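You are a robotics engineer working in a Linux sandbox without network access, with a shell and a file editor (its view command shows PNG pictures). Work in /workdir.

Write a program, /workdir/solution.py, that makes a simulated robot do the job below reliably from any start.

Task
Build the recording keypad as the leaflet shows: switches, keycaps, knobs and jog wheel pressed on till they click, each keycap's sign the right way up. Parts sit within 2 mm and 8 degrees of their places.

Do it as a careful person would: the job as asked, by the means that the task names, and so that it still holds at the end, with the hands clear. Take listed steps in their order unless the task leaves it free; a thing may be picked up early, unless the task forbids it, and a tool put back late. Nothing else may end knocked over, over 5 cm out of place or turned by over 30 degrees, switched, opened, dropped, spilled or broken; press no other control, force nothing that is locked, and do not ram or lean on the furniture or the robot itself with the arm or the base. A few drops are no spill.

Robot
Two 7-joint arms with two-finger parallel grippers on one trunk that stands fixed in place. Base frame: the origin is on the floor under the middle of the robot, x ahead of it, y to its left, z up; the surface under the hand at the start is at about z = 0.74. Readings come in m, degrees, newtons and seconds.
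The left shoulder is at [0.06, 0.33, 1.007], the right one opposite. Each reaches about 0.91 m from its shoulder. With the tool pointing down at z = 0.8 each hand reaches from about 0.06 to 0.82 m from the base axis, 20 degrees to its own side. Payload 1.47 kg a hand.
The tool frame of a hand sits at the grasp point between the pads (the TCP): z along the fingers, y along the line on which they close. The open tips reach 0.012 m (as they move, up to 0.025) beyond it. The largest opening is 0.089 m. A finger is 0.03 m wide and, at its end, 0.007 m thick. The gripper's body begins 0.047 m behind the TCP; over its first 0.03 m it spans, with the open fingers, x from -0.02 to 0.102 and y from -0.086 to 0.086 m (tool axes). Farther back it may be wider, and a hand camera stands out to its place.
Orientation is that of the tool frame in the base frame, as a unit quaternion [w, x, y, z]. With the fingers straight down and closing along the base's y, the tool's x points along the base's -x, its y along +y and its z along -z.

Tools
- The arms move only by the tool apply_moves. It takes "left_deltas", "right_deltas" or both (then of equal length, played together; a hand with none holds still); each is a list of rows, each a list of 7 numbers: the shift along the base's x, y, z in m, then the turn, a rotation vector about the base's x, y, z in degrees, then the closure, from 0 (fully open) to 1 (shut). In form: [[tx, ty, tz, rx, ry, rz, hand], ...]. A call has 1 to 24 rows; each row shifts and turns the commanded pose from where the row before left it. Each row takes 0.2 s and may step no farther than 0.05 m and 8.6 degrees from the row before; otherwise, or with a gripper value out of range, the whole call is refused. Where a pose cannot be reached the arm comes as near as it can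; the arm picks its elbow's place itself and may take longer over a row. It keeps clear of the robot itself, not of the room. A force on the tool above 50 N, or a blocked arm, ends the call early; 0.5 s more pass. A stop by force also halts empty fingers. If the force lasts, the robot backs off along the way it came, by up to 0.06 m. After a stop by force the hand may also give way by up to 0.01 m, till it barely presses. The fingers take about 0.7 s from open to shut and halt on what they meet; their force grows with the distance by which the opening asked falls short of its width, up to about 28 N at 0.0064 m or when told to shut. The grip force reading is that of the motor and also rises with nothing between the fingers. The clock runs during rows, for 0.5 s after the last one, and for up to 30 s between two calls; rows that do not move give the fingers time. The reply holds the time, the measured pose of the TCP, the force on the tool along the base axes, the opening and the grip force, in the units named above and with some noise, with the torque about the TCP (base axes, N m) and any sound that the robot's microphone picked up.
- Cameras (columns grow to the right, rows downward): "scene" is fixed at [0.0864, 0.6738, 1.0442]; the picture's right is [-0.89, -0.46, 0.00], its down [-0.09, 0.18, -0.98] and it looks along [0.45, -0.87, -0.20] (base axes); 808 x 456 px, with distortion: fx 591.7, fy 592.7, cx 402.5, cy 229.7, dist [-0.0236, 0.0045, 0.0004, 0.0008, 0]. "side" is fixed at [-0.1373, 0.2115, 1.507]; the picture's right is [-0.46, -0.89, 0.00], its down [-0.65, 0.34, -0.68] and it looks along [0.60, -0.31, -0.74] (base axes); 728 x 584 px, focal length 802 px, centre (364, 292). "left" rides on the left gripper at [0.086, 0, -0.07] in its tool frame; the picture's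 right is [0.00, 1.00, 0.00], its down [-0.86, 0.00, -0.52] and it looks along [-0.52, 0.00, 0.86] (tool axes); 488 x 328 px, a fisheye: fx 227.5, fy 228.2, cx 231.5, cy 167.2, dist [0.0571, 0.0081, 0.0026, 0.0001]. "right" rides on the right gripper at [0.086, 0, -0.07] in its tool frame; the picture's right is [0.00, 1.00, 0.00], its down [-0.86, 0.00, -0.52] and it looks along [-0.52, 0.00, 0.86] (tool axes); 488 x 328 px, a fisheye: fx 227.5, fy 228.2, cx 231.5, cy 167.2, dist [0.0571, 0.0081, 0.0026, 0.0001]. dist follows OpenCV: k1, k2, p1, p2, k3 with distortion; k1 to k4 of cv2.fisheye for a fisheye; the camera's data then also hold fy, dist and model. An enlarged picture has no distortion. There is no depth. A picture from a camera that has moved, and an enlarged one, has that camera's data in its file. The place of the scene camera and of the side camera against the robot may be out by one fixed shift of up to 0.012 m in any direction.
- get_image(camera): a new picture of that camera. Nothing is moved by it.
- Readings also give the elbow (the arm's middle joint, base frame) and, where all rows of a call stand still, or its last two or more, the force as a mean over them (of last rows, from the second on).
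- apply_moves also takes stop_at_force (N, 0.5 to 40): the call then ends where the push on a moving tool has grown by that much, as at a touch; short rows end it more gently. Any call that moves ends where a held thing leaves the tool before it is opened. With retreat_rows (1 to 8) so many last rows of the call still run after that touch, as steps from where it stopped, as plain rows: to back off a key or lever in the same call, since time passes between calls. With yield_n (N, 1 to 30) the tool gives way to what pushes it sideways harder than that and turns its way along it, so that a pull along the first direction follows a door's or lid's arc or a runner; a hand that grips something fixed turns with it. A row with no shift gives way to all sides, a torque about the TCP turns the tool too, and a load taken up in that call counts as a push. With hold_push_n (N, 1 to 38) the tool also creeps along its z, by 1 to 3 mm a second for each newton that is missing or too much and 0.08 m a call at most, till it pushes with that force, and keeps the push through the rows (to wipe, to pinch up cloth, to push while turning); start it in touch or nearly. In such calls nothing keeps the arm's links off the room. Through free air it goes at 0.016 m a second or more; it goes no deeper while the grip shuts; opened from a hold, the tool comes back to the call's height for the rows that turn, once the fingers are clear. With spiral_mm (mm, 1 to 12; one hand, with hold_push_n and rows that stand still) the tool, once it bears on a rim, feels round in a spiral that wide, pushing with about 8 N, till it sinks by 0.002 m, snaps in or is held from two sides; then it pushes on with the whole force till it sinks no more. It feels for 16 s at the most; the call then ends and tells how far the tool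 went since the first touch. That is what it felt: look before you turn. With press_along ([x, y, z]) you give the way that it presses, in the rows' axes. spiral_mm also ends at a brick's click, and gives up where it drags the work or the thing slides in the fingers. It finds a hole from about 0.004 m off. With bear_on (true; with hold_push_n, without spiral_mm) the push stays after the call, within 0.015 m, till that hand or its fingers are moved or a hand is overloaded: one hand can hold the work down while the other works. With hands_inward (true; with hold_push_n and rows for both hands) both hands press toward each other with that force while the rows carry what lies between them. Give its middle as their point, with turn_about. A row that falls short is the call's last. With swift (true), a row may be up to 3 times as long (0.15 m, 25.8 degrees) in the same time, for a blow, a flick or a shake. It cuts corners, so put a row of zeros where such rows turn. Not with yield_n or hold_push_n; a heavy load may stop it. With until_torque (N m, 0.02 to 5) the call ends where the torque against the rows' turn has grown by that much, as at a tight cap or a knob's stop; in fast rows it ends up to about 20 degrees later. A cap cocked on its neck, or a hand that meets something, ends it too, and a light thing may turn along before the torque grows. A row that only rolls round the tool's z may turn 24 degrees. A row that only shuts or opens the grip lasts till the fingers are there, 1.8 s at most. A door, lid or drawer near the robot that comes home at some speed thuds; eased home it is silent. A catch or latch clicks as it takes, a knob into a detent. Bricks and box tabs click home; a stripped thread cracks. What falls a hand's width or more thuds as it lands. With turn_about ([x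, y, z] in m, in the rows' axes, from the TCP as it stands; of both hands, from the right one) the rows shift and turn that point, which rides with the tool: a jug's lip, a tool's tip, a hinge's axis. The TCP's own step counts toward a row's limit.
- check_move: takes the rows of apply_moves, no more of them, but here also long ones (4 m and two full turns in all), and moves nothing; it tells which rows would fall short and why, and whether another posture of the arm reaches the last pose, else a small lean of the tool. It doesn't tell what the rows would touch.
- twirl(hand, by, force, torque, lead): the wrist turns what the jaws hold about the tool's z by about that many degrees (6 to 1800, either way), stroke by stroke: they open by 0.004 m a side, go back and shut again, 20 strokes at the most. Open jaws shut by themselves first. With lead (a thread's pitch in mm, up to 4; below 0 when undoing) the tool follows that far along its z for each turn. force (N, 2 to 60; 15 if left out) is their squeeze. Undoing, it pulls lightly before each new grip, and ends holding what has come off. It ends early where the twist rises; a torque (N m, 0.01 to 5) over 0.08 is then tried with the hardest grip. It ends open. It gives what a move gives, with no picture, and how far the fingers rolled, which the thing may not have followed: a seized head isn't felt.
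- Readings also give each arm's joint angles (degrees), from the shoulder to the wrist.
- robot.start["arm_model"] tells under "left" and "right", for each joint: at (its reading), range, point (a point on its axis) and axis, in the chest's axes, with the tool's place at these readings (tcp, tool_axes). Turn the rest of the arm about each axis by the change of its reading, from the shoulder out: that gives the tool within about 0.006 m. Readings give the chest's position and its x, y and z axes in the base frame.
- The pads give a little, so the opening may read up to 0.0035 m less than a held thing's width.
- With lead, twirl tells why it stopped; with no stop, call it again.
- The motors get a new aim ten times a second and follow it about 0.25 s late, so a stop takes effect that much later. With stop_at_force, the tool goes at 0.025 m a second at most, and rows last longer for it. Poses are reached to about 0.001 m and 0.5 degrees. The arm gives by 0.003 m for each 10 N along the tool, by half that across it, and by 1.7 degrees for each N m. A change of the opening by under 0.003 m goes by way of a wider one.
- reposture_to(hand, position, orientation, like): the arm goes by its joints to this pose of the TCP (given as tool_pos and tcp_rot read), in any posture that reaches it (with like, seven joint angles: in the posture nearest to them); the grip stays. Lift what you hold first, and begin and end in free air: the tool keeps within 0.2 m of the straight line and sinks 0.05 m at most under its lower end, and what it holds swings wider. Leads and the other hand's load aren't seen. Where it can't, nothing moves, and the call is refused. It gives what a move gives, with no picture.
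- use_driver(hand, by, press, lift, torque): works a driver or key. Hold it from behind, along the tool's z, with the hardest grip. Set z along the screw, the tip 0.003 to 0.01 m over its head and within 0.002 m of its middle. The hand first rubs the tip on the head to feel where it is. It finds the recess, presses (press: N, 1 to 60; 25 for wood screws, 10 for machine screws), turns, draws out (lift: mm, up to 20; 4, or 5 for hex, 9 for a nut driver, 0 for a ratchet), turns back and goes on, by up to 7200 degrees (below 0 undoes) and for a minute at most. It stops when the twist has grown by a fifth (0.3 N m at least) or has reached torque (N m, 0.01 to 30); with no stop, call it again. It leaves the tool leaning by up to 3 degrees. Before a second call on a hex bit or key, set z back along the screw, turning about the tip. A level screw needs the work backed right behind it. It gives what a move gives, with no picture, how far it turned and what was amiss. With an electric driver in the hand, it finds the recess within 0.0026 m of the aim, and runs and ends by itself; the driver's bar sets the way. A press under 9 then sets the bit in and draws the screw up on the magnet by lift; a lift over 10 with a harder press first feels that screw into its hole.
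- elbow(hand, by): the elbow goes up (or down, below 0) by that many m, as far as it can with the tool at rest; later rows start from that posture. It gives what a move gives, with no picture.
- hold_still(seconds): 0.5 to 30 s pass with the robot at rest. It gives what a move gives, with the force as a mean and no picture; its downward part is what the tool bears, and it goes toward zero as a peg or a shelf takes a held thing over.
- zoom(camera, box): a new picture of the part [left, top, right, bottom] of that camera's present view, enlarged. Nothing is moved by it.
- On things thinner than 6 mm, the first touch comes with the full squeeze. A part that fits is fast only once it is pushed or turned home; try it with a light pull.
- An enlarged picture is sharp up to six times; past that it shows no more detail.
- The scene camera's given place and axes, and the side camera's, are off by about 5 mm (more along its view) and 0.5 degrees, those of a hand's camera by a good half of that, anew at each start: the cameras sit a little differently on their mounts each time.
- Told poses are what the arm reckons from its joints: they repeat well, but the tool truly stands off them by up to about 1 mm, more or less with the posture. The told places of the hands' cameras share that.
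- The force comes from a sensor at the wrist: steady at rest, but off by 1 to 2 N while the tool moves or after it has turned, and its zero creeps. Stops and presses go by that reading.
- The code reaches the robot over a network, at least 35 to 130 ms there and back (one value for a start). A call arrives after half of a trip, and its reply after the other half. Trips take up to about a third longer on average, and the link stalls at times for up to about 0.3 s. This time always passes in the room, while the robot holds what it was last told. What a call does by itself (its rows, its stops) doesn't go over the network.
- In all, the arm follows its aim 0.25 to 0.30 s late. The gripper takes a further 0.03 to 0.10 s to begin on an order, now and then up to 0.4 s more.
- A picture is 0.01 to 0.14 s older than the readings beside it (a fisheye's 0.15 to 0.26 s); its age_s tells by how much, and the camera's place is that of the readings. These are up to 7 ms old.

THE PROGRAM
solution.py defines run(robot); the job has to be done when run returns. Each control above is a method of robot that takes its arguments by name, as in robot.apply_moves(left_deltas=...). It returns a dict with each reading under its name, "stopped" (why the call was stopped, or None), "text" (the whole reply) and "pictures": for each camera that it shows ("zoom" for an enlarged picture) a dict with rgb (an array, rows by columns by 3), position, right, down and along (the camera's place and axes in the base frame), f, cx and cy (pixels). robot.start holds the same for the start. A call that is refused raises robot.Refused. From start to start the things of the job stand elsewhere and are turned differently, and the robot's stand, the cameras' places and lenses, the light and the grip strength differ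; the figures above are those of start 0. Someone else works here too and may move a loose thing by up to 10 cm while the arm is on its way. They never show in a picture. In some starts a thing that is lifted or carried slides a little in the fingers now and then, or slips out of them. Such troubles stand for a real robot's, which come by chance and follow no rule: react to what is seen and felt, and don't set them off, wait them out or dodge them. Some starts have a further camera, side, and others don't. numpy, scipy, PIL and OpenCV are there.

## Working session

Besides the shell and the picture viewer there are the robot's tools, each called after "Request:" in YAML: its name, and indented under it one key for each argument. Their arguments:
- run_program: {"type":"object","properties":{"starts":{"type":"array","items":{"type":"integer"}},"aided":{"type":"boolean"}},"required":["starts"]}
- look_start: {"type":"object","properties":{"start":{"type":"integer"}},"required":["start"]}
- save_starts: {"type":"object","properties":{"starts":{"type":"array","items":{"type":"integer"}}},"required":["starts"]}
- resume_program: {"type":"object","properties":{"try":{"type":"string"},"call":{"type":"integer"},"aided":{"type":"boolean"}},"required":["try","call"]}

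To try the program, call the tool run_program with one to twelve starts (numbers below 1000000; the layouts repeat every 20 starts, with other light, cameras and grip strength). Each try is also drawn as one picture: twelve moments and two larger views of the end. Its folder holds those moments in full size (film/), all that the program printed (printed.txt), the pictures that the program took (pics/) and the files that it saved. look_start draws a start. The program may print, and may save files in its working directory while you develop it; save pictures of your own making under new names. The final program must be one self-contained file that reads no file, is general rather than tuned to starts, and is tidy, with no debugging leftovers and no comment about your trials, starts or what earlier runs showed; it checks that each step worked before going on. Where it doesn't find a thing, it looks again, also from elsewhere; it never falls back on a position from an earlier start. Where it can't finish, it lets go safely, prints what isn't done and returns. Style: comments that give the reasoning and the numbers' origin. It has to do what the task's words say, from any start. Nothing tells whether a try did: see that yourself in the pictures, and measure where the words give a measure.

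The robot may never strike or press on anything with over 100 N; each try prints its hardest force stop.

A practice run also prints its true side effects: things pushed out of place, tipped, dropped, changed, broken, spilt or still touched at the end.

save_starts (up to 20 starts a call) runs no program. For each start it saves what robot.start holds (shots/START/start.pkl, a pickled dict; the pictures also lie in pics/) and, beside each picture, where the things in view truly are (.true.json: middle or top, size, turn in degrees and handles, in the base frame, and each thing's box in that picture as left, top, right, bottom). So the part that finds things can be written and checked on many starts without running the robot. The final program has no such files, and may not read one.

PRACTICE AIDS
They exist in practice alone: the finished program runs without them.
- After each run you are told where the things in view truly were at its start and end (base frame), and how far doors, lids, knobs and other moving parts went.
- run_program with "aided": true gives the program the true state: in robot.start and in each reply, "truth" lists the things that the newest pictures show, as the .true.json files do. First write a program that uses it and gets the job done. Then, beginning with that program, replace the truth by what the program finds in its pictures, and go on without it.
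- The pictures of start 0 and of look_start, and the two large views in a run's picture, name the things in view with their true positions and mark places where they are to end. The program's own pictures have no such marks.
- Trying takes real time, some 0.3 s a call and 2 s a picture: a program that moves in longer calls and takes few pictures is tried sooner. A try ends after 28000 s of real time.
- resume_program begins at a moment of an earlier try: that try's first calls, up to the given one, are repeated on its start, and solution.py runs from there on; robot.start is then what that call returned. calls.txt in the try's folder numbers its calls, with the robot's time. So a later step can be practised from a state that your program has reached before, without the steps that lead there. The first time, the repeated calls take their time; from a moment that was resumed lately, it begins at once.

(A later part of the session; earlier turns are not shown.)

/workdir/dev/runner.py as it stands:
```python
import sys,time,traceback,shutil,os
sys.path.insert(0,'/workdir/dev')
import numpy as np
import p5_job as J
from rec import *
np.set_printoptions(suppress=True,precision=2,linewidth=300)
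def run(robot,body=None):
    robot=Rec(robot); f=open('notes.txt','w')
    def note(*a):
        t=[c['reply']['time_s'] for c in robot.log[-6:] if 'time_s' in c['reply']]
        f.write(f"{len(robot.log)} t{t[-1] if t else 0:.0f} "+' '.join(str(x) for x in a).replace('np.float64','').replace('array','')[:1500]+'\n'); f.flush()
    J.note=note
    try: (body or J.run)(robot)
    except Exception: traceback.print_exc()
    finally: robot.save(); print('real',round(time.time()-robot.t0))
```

```bash
cd /workdir; ls; ls dev runs; cat solution.py; wc -l dev/*.py
```

```text
dev
pics
runs
shots
solution.py
start0
view
dev:
__pycache__
ba.py
ba0.pkl
ba1.pkl
ba_t.py
core.py
dbg.py
med.pkl
mont.py
ov.py
p1_geometry.py
p2_parts.py
p3_arm.py
p4_table.py
p5_job.py
rec.py
runner.py
top_black.pkl
top_blue.pkl
top_green.pkl
top_orange.pkl
top_purple.pkl
top_red.pkl
top_white.pkl
top_yellow.pkl
xl.py

runs:
002_start0
003_start0
004_start0
005_start0
006_start0
007_start20
008_start2
008_start20
008_start8
009_start8
import sys
sys.path.insert(0,'/workdir/dev')
from runner import run
   90 dev/ba.py
   67 dev/ba_t.py
   64 dev/core.py
   42 dev/dbg.py
   14 dev/mont.py
    8 dev/ov.py
  263 dev/p1_geometry.py
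  241 dev/p2_parts.py
  171 dev/p3_arm.py
  209 dev/p4_table.py
  467 dev/p5_job.py
   14 dev/rec.py
   15 dev/runner.py
   68 dev/xl.py
 1733 total
```

```bash
cd /workdir; cat dev/p1_geometry.py dev/p2_parts.py
```

```text
import itertools

import cv2
import numpy as np
from scipy import ndimage
from scipy.optimize import least_squares
from scipy.spatial import ConvexHull
from scipy.spatial.transform import Rotation

# ---------------------------------------------------------------------------
# Geometry. Lengths are mm, angles degrees, poses 4 x 4 matrices.
# ---------------------------------------------------------------------------

UP = np.array([0.0, 0.0, 1.0])


def turn(*rotation_vector):
    return Rotation.from_rotvec(np.ravel(rotation_vector), degrees=True).as_matrix()


def rotation_vector(matrix):
    return Rotation.from_matrix(matrix).as_rotvec(degrees=True)


def wrap(angle, period=360.0):
    return (angle + period / 2) % period - period / 2


def heading(vector):
    return np.degrees(np.arctan2(vector[1], vector[0]))


def unit(vectors):
    return vectors / (np.linalg.norm(vectors, axis=-1, keepdims=True) + 1e-12)


def pose(position=(0, 0, 0), rotation=np.eye(3)):
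    result = np.eye(4)
    result[:3, :3], result[:3, 3] = rotation, position
    return result


def level_pose(x, y, z, yaw=0.0):
    return pose((x, y, z), turn(0, 0, yaw))


def inverse(frame):
    return pose(-frame[:3, :3].T @ frame[:3, 3], frame[:3, :3].T)


def apply(frame, points):
    return np.asarray(points, float) @ frame[:3, :3].T + frame[:3, 3]


def raised(frame, height):
    return pose((0, 0, height)) @ frame


def grid(*axes):
    return np.array(list(itertools.product(*axes)), float)


def rectangle(length, width, z):
    return np.array([[x * length / 2, y * width / 2, z]
                     for x, y in ((1, 1), (-1, 1), (-1, -1), (1, -1))])


def square(width, z):
    return rectangle(width, width, z)


def circle(diameter, z, corners=32, at=(0, 0)):
    angle = np.arange(corners) * 2 * np.pi / corners
    return np.c_[at[0] + diameter / 2 * np.cos(angle), at[1] + diameter / 2 * np.sin(angle),
                 np.full(corners, z)]


def points_along(start, end, step):
    count = max(1, round(np.linalg.norm(end - start) / step))
    return start + (np.arange(count)[:, None] + 0.5) / count * (end - start)


class Shape:
    """A thing as a camera sees it: points on its edges, and convex blocks that hide edges.

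    Each row of edges holds a point, the edge's direction and the normals of the
    two faces that meet there. A smooth edge shows only where it is the outline.
    """

    def __init__(self, edges=np.zeros((0, 4, 3)), smooth=(), blocks=()):
        self.edges, self.smooth, self.blocks = edges, np.array(smooth, bool), list(blocks)

    def __add__(self, other):
        return Shape(np.r_[self.edges, other.edges], np.r_[self.smooth, other.smooth],
                     self.blocks + other.blocks)

    def at(self, frame):
        edges = self.edges @ frame[:3, :3].T
        edges[:, 0] += frame[:3, 3]
        blocks = [(planes @ inverse(frame), apply(frame, corners), colour)
                  for planes, corners, colour in self.blocks]
        return Shape(edges, self.smooth, blocks)

    @property
    def corners(self):
        return np.concatenate([corners for _, corners, _ in self.blocks])

    def hides(self, points, eye):
        """Whether a block lies on the line from each point to the eye."""
        ray = unit(eye - points)
        start = points + 0.3 * ray          # a point on a block's own surface is not hidden
        hidden = np.zeros(len(points), bool)
        for planes, _, _ in self.blocks:
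            slope = ray @ planes[:, :3].T + 1e-9
            crossing = -(start @ planes[:, :3].T + planes[:, 3] + 0.02) / slope
            enters = np.where(slope < 0, crossing, 0).max(1).clip(0)
            hidden |= enters < np.where(slope > 0, crossing, np.inf).min(1)
        return hidden

    def visible_edges(self, eye, cover=None):
        """Points and directions of the edges that show from eye, past the shape cover."""
        facing = np.einsum('nkj,nj->nk', self.edges[:, 2:], eye - self.edges[:, 0]) > 0
        edges = self.edges[np.where(self.smooth, facing[:, 0] != facing[:, 1], facing.any(1))]
        for shape in (self, cover or Shape()):
            edges = edges[~shape.hides(edges[:, 0], eye)]
        return edges[:, 0], edges[:, 1]


def block(colour, *rings, step=1.5):
    """The convex solid round the given rings of corners."""
    corners = np.concatenate(rings)
    hull = ConvexHull(corners)
    edges, smooth = [], []
    for face, others in enumerate(hull.neighbors):
        for other in others[others > face]:
            normals = hull.equations[[face, other], :3]
            if normals[0] @ normals[1] < 0.9999:
                start, end = corners[np.intersect1d(*hull.simplices[[face, other]])]
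                for point in points_along(start, end, step):
                    edges.append([point, unit(end - start), *normals])
                    smooth.append(normals[0] @ normals[1] > np.cos(np.radians(35)))
    planes = np.unique(hull.equations.round(5), axis=0)
    return Shape(np.array(edges), smooth, [(planes, corners, colour)])


def outline(ring, step=1.5):
    """A closed line drawn on a surface that faces up."""
    edges = [[point, unit(end - start), UP, UP] for start, end in zip(ring, np.roll(ring, 1, 0))
             for point in points_along(start, end, step)]
    return Shape(np.array(edges), [False] * len(edges))


# ---------------------------------------------------------------------------
# Pictures, and fitting shapes to them
# ---------------------------------------------------------------------------

class View:
    """An enlarged, and so undistorted, picture of a hand's camera."""

    def __init__(self, picture, tool, arm):
        self.rgb, self.tool, self.arm = picture['rgb'], tool, arm
        self.focal = picture['f']
        self.centre = np.array([picture['cx'], picture['cy']])
        self.size = np.array(self.rgb.shape[1::-1])
        self.soft = cv2.GaussianBlur(self.rgb.astype(np.float32), (0, 0), 0.8)
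        # Most of a picture is plain, so its median slope is the camera's grain.
        self.grain = np.median(np.linalg.norm(np.diff(self.soft[::4], axis=1), axis=2))

    @property
    def camera(self):
        return self.tool @ self.arm.mount

    @property
    def eye(self):
        return self.camera[:3, 3]

    def project(self, points, camera=None):
        local = apply(inverse(self.camera if camera is None else camera), points)
        return self.centre + self.focal * local[..., :2] / local[..., 2:].clip(1)

    def on_level(self, pixels, z):
        """Where the rays through the pixels meet the height z."""
        flat = (np.asarray(pixels, float) - self.centre) / self.focal
        rays = np.concatenate([flat, np.ones_like(flat[..., :1])], -1) @ self.camera[:3, :3].T
        return self.eye + rays * (z - self.eye[2]) / rays[..., 2:].clip(None, -1e-3)

    def holds(self, pixels, margin=0):
        return ((pixels >= margin) & (pixels <= self.size - 1 - margin)).all(-1)

    def pixels_per_mm(self, point):
        return self.focal / apply(inverse(self.camera), point)[2]

    def sample(self, pixels, image=None):
        """Interpolated values of image (the picture if left out) at a 2-D array of pixels."""
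        return cv2.remap(self.soft if image is None else image, pixels.astype(np.float32), None,
                         cv2.INTER_LINEAR, borderMode=cv2.BORDER_REPLICATE)

    def edge_pixels(self, points, directions):
        """Where edge points show, and the unit vectors across the edges there."""
        pixels = self.project(points)
        along = unit(self.project(points + 0.1 * directions) - pixels)
        return pixels, along[:, ::-1] * [-1, 1]

    def nearest_edges(self, pixels, across, reach):
        """Offset along across to the likeliest edge within reach pixels, and its weight."""
        steps = np.arange(-np.ceil(reach) - 1, np.ceil(reach) + 1.1, 0.5)
        line = pixels[:, None] + steps[:, None] * across[:, None]
        aside = across[:, None, ::-1] * [-1, 1]
        left, middle, right = (self.sample(line + k * aside) for k in (-1.5, 0, 1.5))
        profile = (left + middle + right) / 3
        slope = np.linalg.norm(profile[:, 2:] - profile[:, :-2], axis=2)
        before, here, after = slope[:, :-2], slope[:, 1:-1], slope[:, 2:]
        # An edge counts as far as it stands out from the grain and runs the expected way.
        askew = np.linalg.norm(right - left, axis=2)[:, 2:-2]
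        contrast = here ** 2 / (here ** 2 + (2.5 * self.grain + 0.5) ** 2 + 0.5 * askew ** 2)
        merit = here ** 0.3 * contrast * (here >= before) * (here > after) / (1 + (steps[2:-2] / reach) ** 2)
        best = np.arange(len(pixels)), merit.argmax(1)
        peak = (before - after) / (2 * (before - 2 * here + after) - 1e-6)
        return steps[2:-2][best[1]] + 0.5 * peak[best].clip(-1, 1), contrast[best] * (merit[best] > 0)

    def match(self, shape, reach, cover=None):
        """Pair the shape's visible edge points with edges of the picture, up to reach pixels off."""
        points, directions = shape.visible_edges(self.eye, cover)
        pixels, across = self.edge_pixels(points, directions)
        seen = self.holds(pixels, 3)
        if seen.sum() < 8:
            return np.zeros((0, 3)), np.zeros((0, 2)), np.zeros((0, 2)), np.zeros(0)
        offset, weight = self.nearest_edges(pixels[seen], across[seen], reach)
        return points[seen], pixels[seen] + offset[:, None] * across[seen], across[seen], weight

    def agreement(self, shape, cover=None, within=0.3):
        """The share, from 0 to 1, of the shape's edges that lie within so many mm of a real edge."""
        slack = max(0.8, within * self.pixels_per_mm(shape.edges[:, 0].mean(0)))
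        points, found, across, weight = self.match(shape, 1.5 * slack, cover)
        miss = ((self.project(points) - found) * across).sum(1)
        return float(np.mean(weight * np.exp(-0.5 * (miss / slack) ** 2))) if len(miss) else 0.0

    def fit(self, shape, frame, spread, reach=1.5, cover=None, axes=np.eye(3)):
        """Move the shape from frame till its edges lie on the picture's.

        spread says how far frame may be off, as three shifts and three turns in
        the given axes; 0 holds a freedom fixed. Edges are sought reach mm far.
        """
        def moved(change):
            change = change * spread
            return pose(frame[:3, 3] + axes @ change[:3], turn(axes @ change[3:]) @ frame[:3, :3])

        change, scale = np.zeros(6), self.pixels_per_mm(frame[:3, 3])
        for pixel_reach in np.geomspace(max(reach * scale, 2), max(0.25 * scale, 1.5), 4):
            points, found, across, weight = self.match(shape.at(moved(change)), pixel_reach, cover)
            local = apply(inverse(moved(change)), points)

            def misses(change):
                return ((self.project(apply(moved(change), local)) - found) * across).sum(1)

            slopes = np.transpose([misses(change + 1e-3 * e) - misses(change) for e in np.eye(6)]) * 1e3
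            for _ in range(5):
                miss = misses(change)
                # Neighbouring points share their errors, so each counts as good to 0.3 mm only.
                trust = weight ** 2 / (1 + (3 * miss / pixel_reach) ** 2) ** 2 / (0.3 * scale) ** 2
                normal = slopes.T @ (trust[:, None] * slopes) + np.eye(6)
                change = change - np.linalg.solve(normal, slopes.T @ (trust * miss) + change)
        return moved(change)
from p1_geometry import *  # DEV

# ---------------------------------------------------------------------------
# The kit. Sizes were measured in close pictures and agree with the jaws'
# readings. A part's frame is at the middle of its foot; the case's is at the
# middle of its top plate, with x toward the wheel and y toward the knobs.
# ---------------------------------------------------------------------------

TABLE = 740.0
PLATE = TABLE + 22.0
TRAY_POCKET, TRAY_TOP = TABLE + 5.0, TABLE + 13.3


def rounded(length, width, radius, z):
    return np.concatenate([circle(2 * radius, z, 12, corner[:2])
                           for corner in rectangle(length - 2 * radius, width - 2 * radius, z)])


BAR = rectangle(9.6, 2.0, 0)[:, :2] - [0, 4.2]
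# Outlines of the signs, the right way up as on the leaflet.
SIGNS = {
    'orange': [[(-1.1, 5.3), (-5.5, 2.1), (-1.1, -1.1), (-1.1, 1.4), (2.2, 1.4), (3.5, 0.2), (3.5, -1.8),
                (2.2, -3.0), (-2.3, -3.0), (-2.3, -4.5), (2.8, -4.5), (5.0, -2.5), (5.0, 0.9), (2.8, 2.9),
                (-1.1, 2.9)]],
    'purple': [[(4.9, 2.2), (-2.1, 5.1), (-3.6, 5.1), (-3.6, -5.4), (-2.1, -5.4), (-2.1, -0.6)]],
    'yellow': [[(-1.2, 5.1), (-4.2, -4.6), (4.2, -4.6), (2.1, 2.2), (0.5, -3.0), (-0.5, -2.7), (1.3, 3.2),
                (1.7, 3.2), (1.2, 5.1)]],
    'white': [[(0.9, 5.1), (-0.6, 5.1), (-0.6, -1.3), (-1.8, -1.1), (-3.2, -1.6), (-4.2, -3.0), (-3.3, -4.5),
               (-1.6, -5.0), (0.1, -4.4), (0.9, -3.2), (0.9, 2.1), (4.8, 2.1)]],
    'blue': [[(-5.4, 0), (0, -3.8), (0, 3.8)], [(-0.3, 0), (4.7, -3.8), (4.7, 3.8)]],
    'black': [square(6.7, 0)[:, :2] + [0, 1.8], BAR],
    'green': [[(4.6, 0), (-3.2, 4.5), (-3.2, -4.5)]],
    'red': [circle(7.3, 0, 16, (0, 1.9))[:, :2], BAR],
}


class Kind:
    """One sort of part.

    width is what the jaws read on it, hold the height above its foot for the
    finger tips, seat the height of its foot over the plate when it is home,
    period the turn after which it looks the same (0: round), and tilts those
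    at which it can rest on a level surface.
    """

    def __init__(self, name, colour, body, width, hold, seat, period, tilts, sign=()):
        self.name, self.colour, self.body, self.sign = name, colour, body, sign
        self.width, self.hold, self.seat, self.period, self.tilts = width, hold, seat, period, tilts
        self.height = body.corners[:, 2].max()
        self.middle = UP * self.height / 2
        self.shape = sum((outline(np.c_[line, np.full(len(line), self.height)]) for line in sign), body)

    def resting(self, middle, floor, yaw, tilt):
        """Its frame when it rests on the height floor, with its middle over the given point."""
        frame = pose((*middle[:2], 0), turn(0, 0, yaw) @ turn(0, tilt, 0)) @ pose(-self.middle)
        return raised(frame, floor - apply(frame, self.body.corners)[:, 2].min())


def keycap(colour):
    body = block(colour, rounded(17.9, 17.9, 1.5, 0), rounded(17.9, 17.9, 1.5, 7.6), rounded(15.7, 15.7, 1.5, 11))
    body += outline(square(6.2, 0)).at(pose(rotation=turn(180, 0, 0)))         # the socket's mouth
    return Kind(colour + ' keycap', colour, body, 17.7, 3.2, 7.7, 360, (0, 90, 180), SIGNS[colour])


def knob(name, colour, diameter, height):
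    body = block(colour, circle(diameter, 0), circle(diameter, height - 1.2), circle(diameter - 1.8, height))
    body += outline(circle(8.4, 0, 16)).at(pose(rotation=turn(180, 0, 0)))     # the bore's mouth
    return Kind(name, colour, body, diameter - 0.3, 5.0, 0.2, 0, (0, 90, 180))


SWITCH = Kind(
    'switch', 'white',
    block('black', circle(4, 0, 12), circle(4, 2.8, 12))
    + block('black', square(10.7, 2.8), square(13.7, 4.3), square(13.7, 8.3))
    + block('white', square(15.6, 8.3), square(15.6, 9.4))
    + block('white', square(14.1, 9.4), square(13.8, 15))
    + block('red', square(6.9, 14.9), square(6.9, 15.02))
    + block('red', rectangle(4, 1.3, 15), rectangle(4, 1.3, 19))
    + block('red', rectangle(1.3, 4, 15), rectangle(1.3, 4, 19)),
    14.1, 10.9, -8.3, 90, (0, 99, 79, 41, 141, 180))

CASE_BODY = block('grey', rounded(195.6, 139.6, 5, TABLE - PLATE), rounded(195.6, 139.6, 5, 0), step=4)
HOLE = outline(square(14.14, 0), 2)
SHAFT = block('grey', circle(6, 0, 16), circle(6, 11, 16), circle(4, 12.1, 16))


class Slot:
    """A place on the case: what goes there, what shows while it is empty, and what must be in first."""

    def __init__(self, kind, x, y, bare=Shape(), under=None):
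        self.kind, self.bare, self.under = kind, bare.at(pose((x, y, 0))), under
        self.frame = pose((x, y, kind.seat))
        self.filled = False


def leaflet_steps():
    """The slots in the leaflet's three steps, as its picture from above shows them."""
    holes = [(x, y) for y in (-1, -46) for x in (-72, -47, -22, 3)]
    switches = [Slot(SWITCH, x, y, HOLE) for x, y in holes]
    keycaps = [Slot(keycap(colour), x, y, under=switch) for colour, (x, y), switch in zip(SIGNS, holes, switches)]
    knobs = [Slot(knob(colour + ' knob', colour, 18, 17.3), x, 47, SHAFT)
             for colour, x in (('gold', -68), ('teal', -26), ('pink', 16))]
    return switches, keycaps, knobs + [Slot(knob('jog wheel', 'white', 44, 15.7), 60, -22, SHAFT)]


# ---------------------------------------------------------------------------
# Telling the parts in a picture
# ---------------------------------------------------------------------------

# Colours as (log red/green, log blue/green), counted from white. Each camera is
# balanced on the table's wood, the one colour that is always in view.
TINTS = {'wood': (0.13, -0.27), 'grey': (-0.08, 0.12), 'white': (0.03, -0.03), 'black': (0.02, -0.03),
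         'red': (0.93, -0.1), 'orange': (0.53, -0.73), 'gold': (0.21, -0.77), 'yellow': (0.13, -0.99),
         'green': (-0.5, -0.46), 'teal': (-1.2, 0.0), 'blue': (-0.32, 0.46), 'purple': (0.33, 0.56),
         'pink': (0.51, 0.14)}


def wood_colour(views):
    pixels = np.concatenate([view.soft[::4, ::4].reshape(-1, 3) for view in views])
    red, green, blue = pixels.T
    return np.median(pixels[(red > 1.25 * blue) & (green > blue) & (green > 60)], axis=0)


def likeness(view, pixels, colour):
    """How well, from 0 to 1, the view shows the named colour at a 2-D array of pixels."""
    def above(values, limit, softness):
        return 0.5 + 0.5 * np.tanh((values - limit) / softness)

    logs = np.log((view.sample(pixels) + 8) / (view.arm.wood + 8))     # 8 keeps dark grain in bounds
    light = logs[..., 1]
    tint = logs[..., ::2] - logs[..., 1:2] + TINTS['wood']
    wanted = np.array(TINTS[colour])
    strength = np.linalg.norm(wanted)
    if strength < 0.2:
        neutral = np.exp(-0.5 * ((tint - wanted) ** 2).sum(-1) / 0.13 ** 2)
        if colour == 'black':
            return np.sqrt(neutral) * above(-light, 0.35, 0.25)
        return neutral * above(light, -0.45 if colour == 'white' else -0.9, 0.25)
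    along, across = tint @ wanted / strength, tint @ (wanted[::-1] * [-1, 1]) / strength
    if colour == 'wood':        # sheen pales the wood and shade deepens it
        return above(-abs(across), -0.1, 0.02) * above(-abs(along - 0.34), -0.2, 0.02) * above(light, -1.0, 0.1)
    return np.exp(-0.5 * (np.arctan2(across, along) / 0.25) ** 2) * above(along, 0.62 * strength, 0.1)


def colour_match(view, shape, cover):
    """How well the picture shows each block's colour inside that block's outline."""
    labels = np.zeros(view.rgb.shape[:2], np.uint8)
    blocks = sorted(shape.blocks, key=lambda b: -np.linalg.norm(b[1].mean(0) - view.eye)) + cover.blocks
    for number, (_, corners, _) in enumerate(blocks, 1):
        cv2.fillConvexPoly(labels, cv2.convexHull(view.project(corners).round().astype(np.int32)), number)
    logs, weights = [0.0], [1e-6]
    for colour in {colour for _, _, colour in shape.blocks}:
        numbers = [number for number, b in enumerate(blocks[:len(shape.blocks)], 1) if b[2] == colour]
        pixels = np.argwhere(np.isin(labels, numbers))[:, ::-1]
        if len(pixels):         # a geometric mean, so that each colour has to be there
            logs.append(np.log(likeness(view, pixels[None, ::1 + len(pixels) // 2000], colour).mean() + 0.01))
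            weights.append(np.sqrt(len(pixels)))
    return np.exp(np.average(logs, weights=weights))


def sign_match(view, kind, frame):
    """Correlation of a keycap's top, taken to be at frame, with its sign."""
    drawn = np.zeros((130, 130), np.uint8)                  # 13 mm square, 10 pixels a mm
    for line in kind.sign:
        cv2.fillPoly(drawn, [np.round(np.array(line)[:, ::-1] * 10 + 64.5).astype(np.int32)], 255)
    steps = (np.arange(130) - 64.5) / 10
    seen = view.sample(view.project(apply(frame, grid(steps, steps, [kind.height])))[None]).sum(-1)
    drawn = cv2.GaussianBlur(drawn, (0, 0), 3)
    dark_sign = kind.colour in ('orange', 'yellow', 'white')
    return np.corrcoef(drawn.ravel(), seen.ravel() * (-1 if dark_sign else 1))[0, 1]


def tilt_of(frame):
    return np.degrees(np.arccos(np.clip(frame[2, 2], -1, 1)))


def merit(view, kind, frame, cover):
    """How sure it is, from 0 to 1, that a part of this kind is at frame: edges, colour and sign."""
    shape = kind.shape if tilt_of(frame) < 45 else kind.body
    score = view.agreement(shape.at(frame), cover) * min(1.0, 2 * colour_match(view, shape.at(frame), cover))
    if kind.sign:               # without the sign to go by, there is less to be sure of
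        score *= np.clip(sign_match(view, kind, frame), 0, 1) ** 2 if shape is kind.shape else 0.7
    return score


def slide_into_place(view, shape, frames, radius, grain, cover):
    """Shift each frame, level and by up to radius mm, to where the shape's edges fit best.

    The picture is shrunk to about grain mm a pixel and split by edge direction,
    so that all shifts are scored at once. Returns (score, frame), best first.
    """
    middle = apply(frames[0], shape.corners.mean(0))
    scale = view.pixels_per_mm(middle)
    shrink = min(1.0, 1 / (grain * scale))
    extent = (radius + 1.3 * np.linalg.norm(shape.corners - shape.corners.mean(0), axis=1).max()) * scale
    low = (view.project(middle) - extent).clip(0, view.size - 40).astype(int)
    high = (view.project(middle) + extent).clip(low + 40, view.size).astype(int)
    small = cv2.resize(view.soft[low[1]:high[1], low[0]:high[0]], None, fx=shrink, fy=shrink,
                       interpolation=cv2.INTER_AREA)
    by_row, by_column = np.gradient(small, axis=(0, 1))
    slopes = np.array([np.linalg.norm(np.cos(a) * by_column + np.sin(a) * by_row, axis=2)
                       for a in np.arange(12) * np.pi / 12])
    slopes = (slopes - np.roll(slopes, 6, axis=0)).clip(0)
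    # Edges stand out from their surroundings; the saturation keeps strong ones from ruling.
    slopes = slopes / (slopes + 4 + 0.5 * ndimage.uniform_filter(slopes, (1, 5, 5)))
    reach = int(np.ceil(radius * scale * shrink))
    slopes = np.pad(slopes, ((0, 0), (reach, reach), (reach, reach)))
    windows = np.lib.stride_tricks.sliding_window_view(slopes, (2 * reach + 1,) * 2, axis=(1, 2))
    results = []
    for frame in frames:
        pixels, across = view.edge_pixels(*shape.at(frame).visible_edges(view.eye, cover))
        pixels = np.round((pixels - low + 0.5) * shrink - 0.5).astype(int)
        seen = ((pixels >= 0) & (pixels < small.shape[1::-1])).all(1)
        if seen.sum() >= 12:
            column, row = pixels[seen].T
            direction = np.round(np.arctan2(*across[seen].T[::-1]) * 12 / np.pi).astype(int) % 12
            scores = windows[direction, row, column].mean(0)
            best = np.array(np.unravel_index(scores.argmax(), scores.shape))[::-1]
            there = view.on_level(view.project(middle) + (best - reach) / shrink, middle[2])
            results.append((scores.max(), pose(there - middle) @ frame))
    return sorted(results, key=lambda result: -result[0])


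SURE, LIKELY = 0.45, 0.28       # real parts score 0.45 to 0.9, other things under 0.4


def locate(view, kind, point, tilts, floors, radius, cover=Shape()):
    """The best (merit, frame) for a part of this kind resting on one of the floors, around point."""
    best = 0.0, None
    for tilt, floor in itertools.product(tilts, floors):
        period = 360 if tilt % 180 else kind.period if tilt == 0 else min(kind.period, 90)
        shape = kind.shape if tilt == 0 else kind.body
        middle = view.on_level(view.project(point), floor + kind.height / 2)
        frames = [kind.resting(middle, floor, yaw, tilt) for yaw in range(0, max(period, 1), 8 if tilt else 6)]
        spread = np.array([1.5, 1.5, 0.3, 0, 0, 5 if period else 0])
        for _, frame in slide_into_place(view, shape, frames, radius, 0.5, cover)[:3]:
            frame = view.fit(shape, frame, spread, 1.0, cover)
            best = max(best, (merit(view, kind, frame, cover), frame), key=lambda result: result[0])
        if best[0] > 0.6 and kind.period:       # a knob looks much the same upside down
            break
    return best
```

```bash
cd /workdir; cat dev/p3_arm.py dev/p4_table.py
```

```text
from p1_geometry import *  # DEV

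# ---------------------------------------------------------------------------
# The arms
# ---------------------------------------------------------------------------

FULL_GAP = 88.8


def tool_pose(position, yaw, lean=0.0):
    """Fingers down, the camera on the side yaw; lean raises the camera by a turn about the closing axis."""
    return pose(position, turn(0, 0, yaw) @ np.diag([1.0, -1.0, -1.0]) @ turn(0, lean, 0))


def tool_yaw(tool):
    return heading(tool[:3, 1]) + 90


def finger_length(gap):
    """How far the tips reach past the TCP: they swing on 55 mm links, from 12 (open) to 25 mm."""
    return 12 + np.sqrt(55 ** 2 - (gap / 2 - 8.9) ** 2) - np.sqrt(55 ** 2 - (FULL_GAP / 2 - 8.9) ** 2)


def fingers(gap):
    """The two fingers in the tool frame, drawn a little stout: pads 30 mm wide with a rib behind."""
    tip, shape = finger_length(gap), Shape()
    for side in (-1, 1):
        def slab(width, thickness, z):
            return rectangle(width, thickness, z) + [0, side * (gap + thickness) / 2, 0]
        shape += block('black', slab(31, 6.5, tip + 0.3), slab(31, 9, tip - 38), step=10)
        shape += block('black', slab(17, 12, tip - 7), slab(17, 30, tip - 60), step=10)
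    return shape


def hand_points(gap):
    """Points over the hand's outside, in the tool frame, to test for room."""
    tip = finger_length(gap)
    half = np.concatenate([
        grid(np.linspace(-15, 15, 5), [gap / 2, gap / 2 + 6], [tip, tip - 12, tip - 24]),      # pads
        grid([-8, 8], [gap / 2 + 12], [tip - 8]), grid([-8, 8], [gap / 2 + 16], [tip - 25]),    # ribs
        grid([-13, 13], [gap / 2 + 28], [tip - 45]), grid([-20, 0, 20], [25, 45, gap / 2 + 48], [-47]),
        grid(np.linspace(-20, 107, 9), [8, 25], [-46]), grid([107], [8, 25], [-70, -95]),       # body, camera
        grid([-62], [8, 25], [-85, -110, -135]), grid([-45, 0, 45], [15, 50], [-85, -135, -185, -235])])
    return np.r_[half, half * [1, -1, 1]]


class Trouble(Exception):
    """A step did not go as planned."""


class Arm:
    def __init__(self, robot, side):
        self.robot, self.side = robot, side
        self.sign = 1 if side == 'left' else -1
        self.shoulder = np.array([60.0, self.sign * 330.0, 1007.0])
        self.closure = 0.0
        self.wood = None                    # the table's colour as this arm's camera renders it
        self.load = None                    # (kind, frame in the tool frame) of what it holds
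        self.parked = self.calibrated = False
        self.shunned = []                   # poses that it has failed to reach
        self.read(robot.start)
        self.lens = robot.start['pictures'][side]
        self.told_mount = inverse(self.tool) @ pose(np.multiply(self.lens['position'], 1e3),
                                                    self.axes_of(self.lens))
        self.mount = self.told_mount

    @staticmethod
    def axes_of(picture):
        axes = np.transpose([picture['right'], picture['down'], picture['along']])
        return Rotation.from_matrix(axes).as_matrix()

    def read(self, reply):
        w, x, y, z = reply[self.side + '_tcp_rot']
        self.tool = pose(np.multiply(reply[self.side + '_tool_pos'], 1e3),
                         Rotation.from_quat([x, y, z, w]).as_matrix())
        self.gap = reply[self.side + '_finger_gap'] * 1e3
        self.force = np.array(reply[self.side + '_ft_force'])
        self.joints = np.array(reply[self.side + '_joint angles'])
        self.stopped = reply['stopped']
        self.clicked = any(line.startswith('heard') and ('snap' in line or 'click' in line)
                           for line in reply['text'].splitlines())

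    @property
    def position(self):
        return self.tool[:3, 3]

    def twist(self, tool):
        """About what the last joint reads there: the camera's side against the line from the shoulder."""
        return wrap(tool_yaw(tool) - heading(tool[:3, 3] - self.shoulder))

    def effort(self, tool):
        """A small cost for the time it takes to get there, so that needless turns and changes of arm are left out."""
        return 1.5 if self.parked else abs(self.twist(tool) - self.twist(self.tool)) / 200

    def play(self, rows, **options):
        """Run rows of shifts and turns with the present closure; False if they were stopped."""
        rows = [[*(float(v) / 1e3 for v in row[:3]), *map(float, row[3:]), self.closure] for row in rows]
        for first in range(0, len(rows), 24):
            self.read(self.robot.apply_moves(**{self.side + '_deltas': rows[first:first + 24]}, **options))
            if self.stopped:
                return False
        return True

    def route(self, targets, step):
        """Poses from here on straight lines through the targets, at most step mm and 8 degrees apart."""
        poses, twist = [self.tool], self.sign * self.joints[6]
        for target in targets:
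            here, shift = poses[-1], target[:3, 3] - poses[-1][:3, 3]
            # Of the two ways round, take the one that keeps the last joint off its stops.
            yaw = (self.twist(target) - twist
                   + wrap(heading(target[:3, 3] - self.shoulder) - heading(here[:3, 3] - self.shoulder)))
            direct = wrap(tool_yaw(target) - tool_yaw(here))
            yaw = direct if np.linalg.norm(shift[:2]) < 20 and abs(direct) < 10 else yaw + wrap(direct - yaw)
            twist += yaw - wrap(heading(target[:3, 3] - self.shoulder) - heading(here[:3, 3] - self.shoulder))
            tilt = rotation_vector(here[:3, :3].T @ turn(0, 0, -yaw) @ target[:3, :3])
            count = int(np.ceil(max(np.linalg.norm(shift) / step, np.hypot(yaw, np.linalg.norm(tilt)) / 8, 1)))
            poses += [pose(here[:3, 3] + share * shift, turn(0, 0, share * yaw) @ here[:3, :3] @ turn(share * tilt))
                      for share in np.arange(1, count + 1) / count]
        return poses

    def move(self, *targets, step=45.0, **options):
        poses = self.route(targets, step)
        return self.play([[*(b - a)[:3, 3], *rotation_vector(b[:3, :3] @ a[:3, :3].T)]
                          for a, b in zip(poses, poses[1:])], **options)

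    def go(self, *targets, step=45.0):
        """A move through free air, which has to arrive."""
        if not self.move(*targets, step=step):
            raise Trouble(self.stopped)
        if np.linalg.norm(self.position - targets[-1][:3, 3]) > 4:
            self.shunned.append(targets[-1])
            raise Trouble('the arm fell short')

    def steer(self, target):
        """Go exactly over target. The joints' friction leaves up to 1 mm, which repeats take out."""
        for _ in range(4):
            self.go(target)
            if np.linalg.norm((self.position - target[:3, 3])[:2]) < 0.3:
                break

    def set_gap(self, gap):
        self.closure = float(np.clip(1 - gap / FULL_GAP, 0, 1))

    def grip(self, gap):
        self.set_gap(gap)
        self.play([np.zeros(6)])

    def reposture(self, target):
        """Go to target with the elbow straight up."""
        x, y, z, w = Rotation.from_matrix(target[:3, :3]).as_quat()
        like = [-self.sign * heading(target[:3, 3] - self.shoulder), 0, 0, 120, 0, 60,
                self.sign * self.twist(target)]
        self.read(self.robot.reposture_to(hand=self.side, position=(target[:3, 3] / 1e3).tolist(),
                                          orientation=[float(v) for v in (w, x, y, z)],
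                                          like=[float(v) for v in like]))

    def zoom(self, box):
        picture = self.robot.zoom(camera=self.side, box=[int(round(b)) for b in box])['pictures']['zoom']
        # The picture's axes are told more finely than the tool's quaternion.
        return View(picture, pose(self.position, self.axes_of(picture) @ self.told_mount[:3, :3].T), self)

    def look(self, centre, radius):
        """An enlarged picture of the ball of this radius round centre."""
        ball = centre + radius * np.r_[np.eye(3), -np.eye(3)] @ (self.tool @ self.mount)[:3, :3].T
        local = apply(inverse(self.tool @ self.mount), ball)
        angle = np.arctan2(np.hypot(local[:, 0], local[:, 1]), local[:, 2])
        bent = angle * np.polyval([*self.lens['dist'][::-1], 1], angle ** 2)      # cv2.fisheye's model
        pixels = (unit(local[:, :2]) * bent[:, None] * [self.lens['f'], self.lens['fy']]
                  + [self.lens['cx'], self.lens['cy']])
        size = np.array(self.lens['rgb'].shape[1::-1])
        return self.zoom(np.r_[pixels.min(0).clip(0, size - 40), pixels.max(0).clip(40, size)])
from p2_parts import *  # DEV

# ---------------------------------------------------------------------------
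# What is on the table
# ---------------------------------------------------------------------------

CELL = 2.5                                          # maps of the table have cells of this size
MAP_X, MAP_Y = np.arange(150, 950, CELL), np.arange(-700, 700, CELL)
MAP_POINTS = grid(MAP_X, MAP_Y, [0]).reshape(len(MAP_X), len(MAP_Y), 3)


def cells(points):
    """Row and column in a map for each point."""
    index = np.round((np.asarray(points)[..., :2] - [MAP_X[0], MAP_Y[0]]) / CELL).astype(int)
    return index[..., 0].clip(0, len(MAP_X) - 1), index[..., 1].clip(0, len(MAP_Y) - 1)


def footprint(points, margin=0.0):
    """The cells inside the points' outline, or within margin of it."""
    mask = np.zeros(MAP_POINTS.shape[:2], np.uint8)
    hull = cv2.convexHull(np.transpose(cells(points)[::-1]).astype(np.int32))
    cv2.fillConvexPoly(mask, hull, 1)
    return cv2.polylines(mask, [hull], True, 1, 1 + round(2 * margin / CELL)).astype(bool)


def colour_maps(views, colour, z):
    """For each view a map of the colour at height z, masked where the view does not reach."""
    maps = np.ma.masked_all((len(views), *MAP_POINTS.shape[:2]), np.float32)
    for layer, view in zip(maps, views):
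        rows, columns = cells(view.on_level(grid([0, view.size[0]], [0, view.size[1]]), z))
        window = np.s_[rows.min():rows.max() + 1, columns.min():columns.max() + 1]
        pixels = view.project(MAP_POINTS[window] + z * UP)
        layer[window] = np.ma.array(likeness(view, pixels, colour), mask=~view.holds(pixels))
    return maps


def near(point, places, distance):
    return any(np.linalg.norm((point - place)[:2]) < distance for place in places)


def peaks(values, apart, least):
    """The map's local maxima, apart mm from each other, highest first."""
    top = (values == ndimage.maximum_filter(values, 2 * int(apart / CELL) + 1)) & (values > least)
    return MAP_POINTS[top][np.argsort(-values[top])]


def best_views(views, point):
    """For each place of the camera, the nearest first, a view that shows all round the point."""
    chosen = []
    for view in sorted(views, key=lambda view: np.linalg.norm(view.project(point) - view.size / 2)):
        if (view.holds(view.project(point), 12 * view.pixels_per_mm(point))
                and all(np.linalg.norm(view.eye - other.eye) > 20 for other in chosen)):
            chosen.append(view)
    return sorted(chosen, key=lambda view: np.linalg.norm(view.eye - point))


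class Part:
    def __init__(self, kind, frame, score):
        self.kind, self.frame, self.score = kind, frame, score

    @property
    def middle(self):
        return apply(self.frame, self.kind.middle)

    @property
    def upright(self):
        return tilt_of(self.frame) < 20

    @property
    def corners(self):
        return apply(self.frame, self.kind.body.corners)


class Table:
    """What is believed to stand where: the case, the loose parts, and the height of all the rest."""

    def __init__(self):
        self.steps = leaflet_steps()
        self.slots = [slot for step in self.steps for slot in step]
        self.case, self.parts = None, []
        self.mistaken = []                  # (kind, place) where a close look showed no such part
        self.tray = self.bare = self.clutter = None

    def case_shape(self):
        return sum((slot.kind.shape.at(slot.frame) if slot.filled else slot.bare for slot in self.slots), CASE_BODY)

    def fit_case(self, view, frame, radius, cover=Shape()):
        """(agreement, frame) of the case in one view, sought within radius mm of frame."""
        shape = self.case_shape()
        if radius > 2:
            for _, frame in slide_into_place(view, shape, [frame], radius, 1.2, cover):
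                frame = view.fit(shape, frame, np.array([3, 3, 3, 0, 0, 2]), 3.0, cover)
        frame = view.fit(shape, frame, np.array([2, 2, 2, 0.05, 0.05, 1]), 1.5, cover)
        return view.agreement(shape.at(frame), cover), frame

    def find_case(self, views, cover=Shape()):
        """Look for a grey rectangle with something else round it, and try the case there both ways."""
        grey = colour_maps(views, 'grey', PLATE).mean(0)
        grey = (grey - 0.3).filled(0).astype(np.float32)
        offsets = grid(*[np.arange(-56, 57) * CELL] * 2, [0])
        guesses = []
        for yaw in range(0, 180, 4):
            outside = (abs(offsets @ turn(0, 0, yaw))[:, :2] - [98, 70]).max(1).reshape(113, 113)
            inner, outer = (-20 < outside) & (outside < 0), (0 < outside) & (outside < 15)
            scores = cv2.filter2D(grey, -1, inner / inner.sum() - outer / outer.sum())
            guesses += [(scores[cells(point)], *point[:2], yaw) for point in peaks(scores, 50, 0.1)[:3]]
        fits, tried = [(0.0, None)], []
        for _, x, y, yaw in sorted(guesses, reverse=True):
            if len(tried) < 4 and all(np.hypot(x - a, y - b) > 30 or abs(wrap(yaw - c, 180)) > 10 for a, b, c in tried):
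                tried.append((x, y, yaw))
                for frame in level_pose(x, y, PLATE, yaw), level_pose(x, y, PLATE, yaw + 180):
                    fits += [self.fit_case(view, frame, 12, cover)
                             for view in best_views(views, apply(frame, [-35, -10, 0]))[:2]]
        score, frame = max(fits, key=lambda fit: fit[0])
        if score > CASE_SURE:
            self.case = level_pose(*frame[:2, 3], PLATE, heading(frame[:3, 0]))
        return score > CASE_SURE

    def floors(self, point):
        """The heights that a part near this point may rest on."""
        local = abs(apply(inverse(self.case), point)[:2]) - [98, 70]
        return ([TRAY_POCKET, TRAY_TOP] * bool(self.tray[cells(point)]) + [PLATE] * bool(local.max() < 5)
                + [TABLE] * bool(local.max() > -10))

    def find_parts(self, views):
        """Try the missing kinds at each small patch of their colour that lies on wood, tray or case."""
        wood = ndimage.binary_opening(colour_maps(views, 'wood', TABLE).max(0).filled(0) > 0.5, iterations=2)
        self.tray = np.zeros_like(wood)
        patches, _ = ndimage.label(colour_maps(views, 'blue', TRAY_TOP).mean(0).filled(0) > 0.4)
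        for patch in np.flatnonzero(np.bincount(patches.ravel())[1:] * CELL ** 2 > 4000) + 1:
            self.tray |= footprint(MAP_POINTS[patches == patch])
        case = footprint(CASE_BODY.at(self.case).corners, 5)
        ground = wood | self.tray | case
        seated = [apply(self.case, slot.frame[:3, 3]) for slot in self.slots if slot.filled]
        missing = [slot.kind for slot in self.slots if not slot.filled]
        places = []
        for kind in dict.fromkeys(missing):
            colour = colour_maps(views, kind.colour, TABLE + 12).mean(0).filled(0)
            colour = ndimage.uniform_filter(colour, int(0.8 * kind.width / CELL) | 1)
            around = [np.roll(colour, np.round(step[:2] / CELL).astype(int), (0, 1))
                      for step in circle(2.3 * kind.width, 0, 8)]
            standing_out = colour - np.sort(around, axis=0)[-2]         # one neighbour is allowed
            places += [(kind, point) for point in peaks(standing_out, 12, 0.1) + (TABLE + 12) * UP
                       if ground[cells(circle(kind.width + 22, 0, 32, point))].mean() > 0.6
                       and not near(point, seated, 12)
                       and not near(point, [place for other, place in self.mistaken if other is kind], 15)]
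        # Most parts stand upright; the slower search for fallen ones is for what is missing then.
        found = [part for kind, point in places for part in self.try_kind(kind, point, views, kind.tilts[:1])]
        sure = self.best_set([part for part in found if part.score > SURE], missing)
        for kind, point in places:
            if (sum(part.kind is kind for part in sure) < missing.count(kind)
                    and not near(point, [part.middle for part in sure], 10)):
                found += self.try_kind(kind, point, views, kind.tilts[1:])
        self.parts = self.best_set(found, missing)
        self.map_clutter(wood, case)

    @staticmethod
    def best_set(found, missing):
        """The surest finds that do not overlap, and no more of a kind than are missing."""
        parts = []
        for part in sorted(found, key=lambda part: -part.score):
            if (sum(other.kind is part.kind for other in parts) < missing.count(part.kind)
                    and not any(near(part.middle, [other.middle], 0.45 * (part.kind.width + other.kind.width))
                                for other in parts)):
                parts.append(part)
        return parts

    def try_kind(self, kind, point, views, tilts):
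        """A list of the one part near point, or of none.

        Tall things and the leaflet's drawings can pass for a part from one
        place, but from a second they show up somewhere else.
        """
        views = best_views(views, point)[:2]
        for view in views:
            score, frame = locate(view, kind, point, tilts, self.floors(point), 8)
            if score > LIKELY:
                for other in views:
                    if other is not view:
                        shifted = other.fit(kind.shape, frame, np.array([1.5, 1.5, 0, 0, 0, 0]), 2.0)
                        score = 0.6 * score + 0.4 * merit(other, kind, shifted, Shape())
                return [Part(kind, frame, score)] if score > LIKELY else []
        return []

    def map_clutter(self, wood, case):
        """Heights of all that is neither part nor case, judged from where no view saw bare wood."""
        self.bare = wood | case
        for part in self.parts:
            self.bare |= footprint(part.corners, 5)
        # In front of the table and beside it there is nothing to hit.
        on_table = np.maximum.accumulate(wood, axis=0) & np.maximum.accumulate(wood[:, ::-1], axis=1)[:, ::-1]
        taken = ndimage.binary_closing(~self.bare & ~self.tray & on_table, iterations=4)
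        taken = ndimage.binary_fill_holes(taken)        # the microphone's stem has the colour of wood
        things, count = ndimage.label(taken)
        radius = ndimage.maximum(ndimage.distance_transform_edt(taken) * CELL, things, np.arange(count + 1))
        # A thing counts as twice as tall as it is wide, up to the leaflets' 250 mm.
        self.clutter = np.maximum(np.minimum(4 * radius, 250)[things] * taken, (TRAY_TOP - TABLE) * self.tray)

    def heights(self, without=None, case=True):
        """A map of how high things reach."""
        heights = TABLE + self.clutter
        things = [part.corners for part in self.parts if part is not without]
        for corners in things + [corners for _, corners, _ in self.case_shape().at(self.case).blocks if case]:
            covered = footprint(corners)
            heights[covered] = heights[covered].clip(corners[:, 2].max())
        return heights


CASE_SURE = 0.45
```

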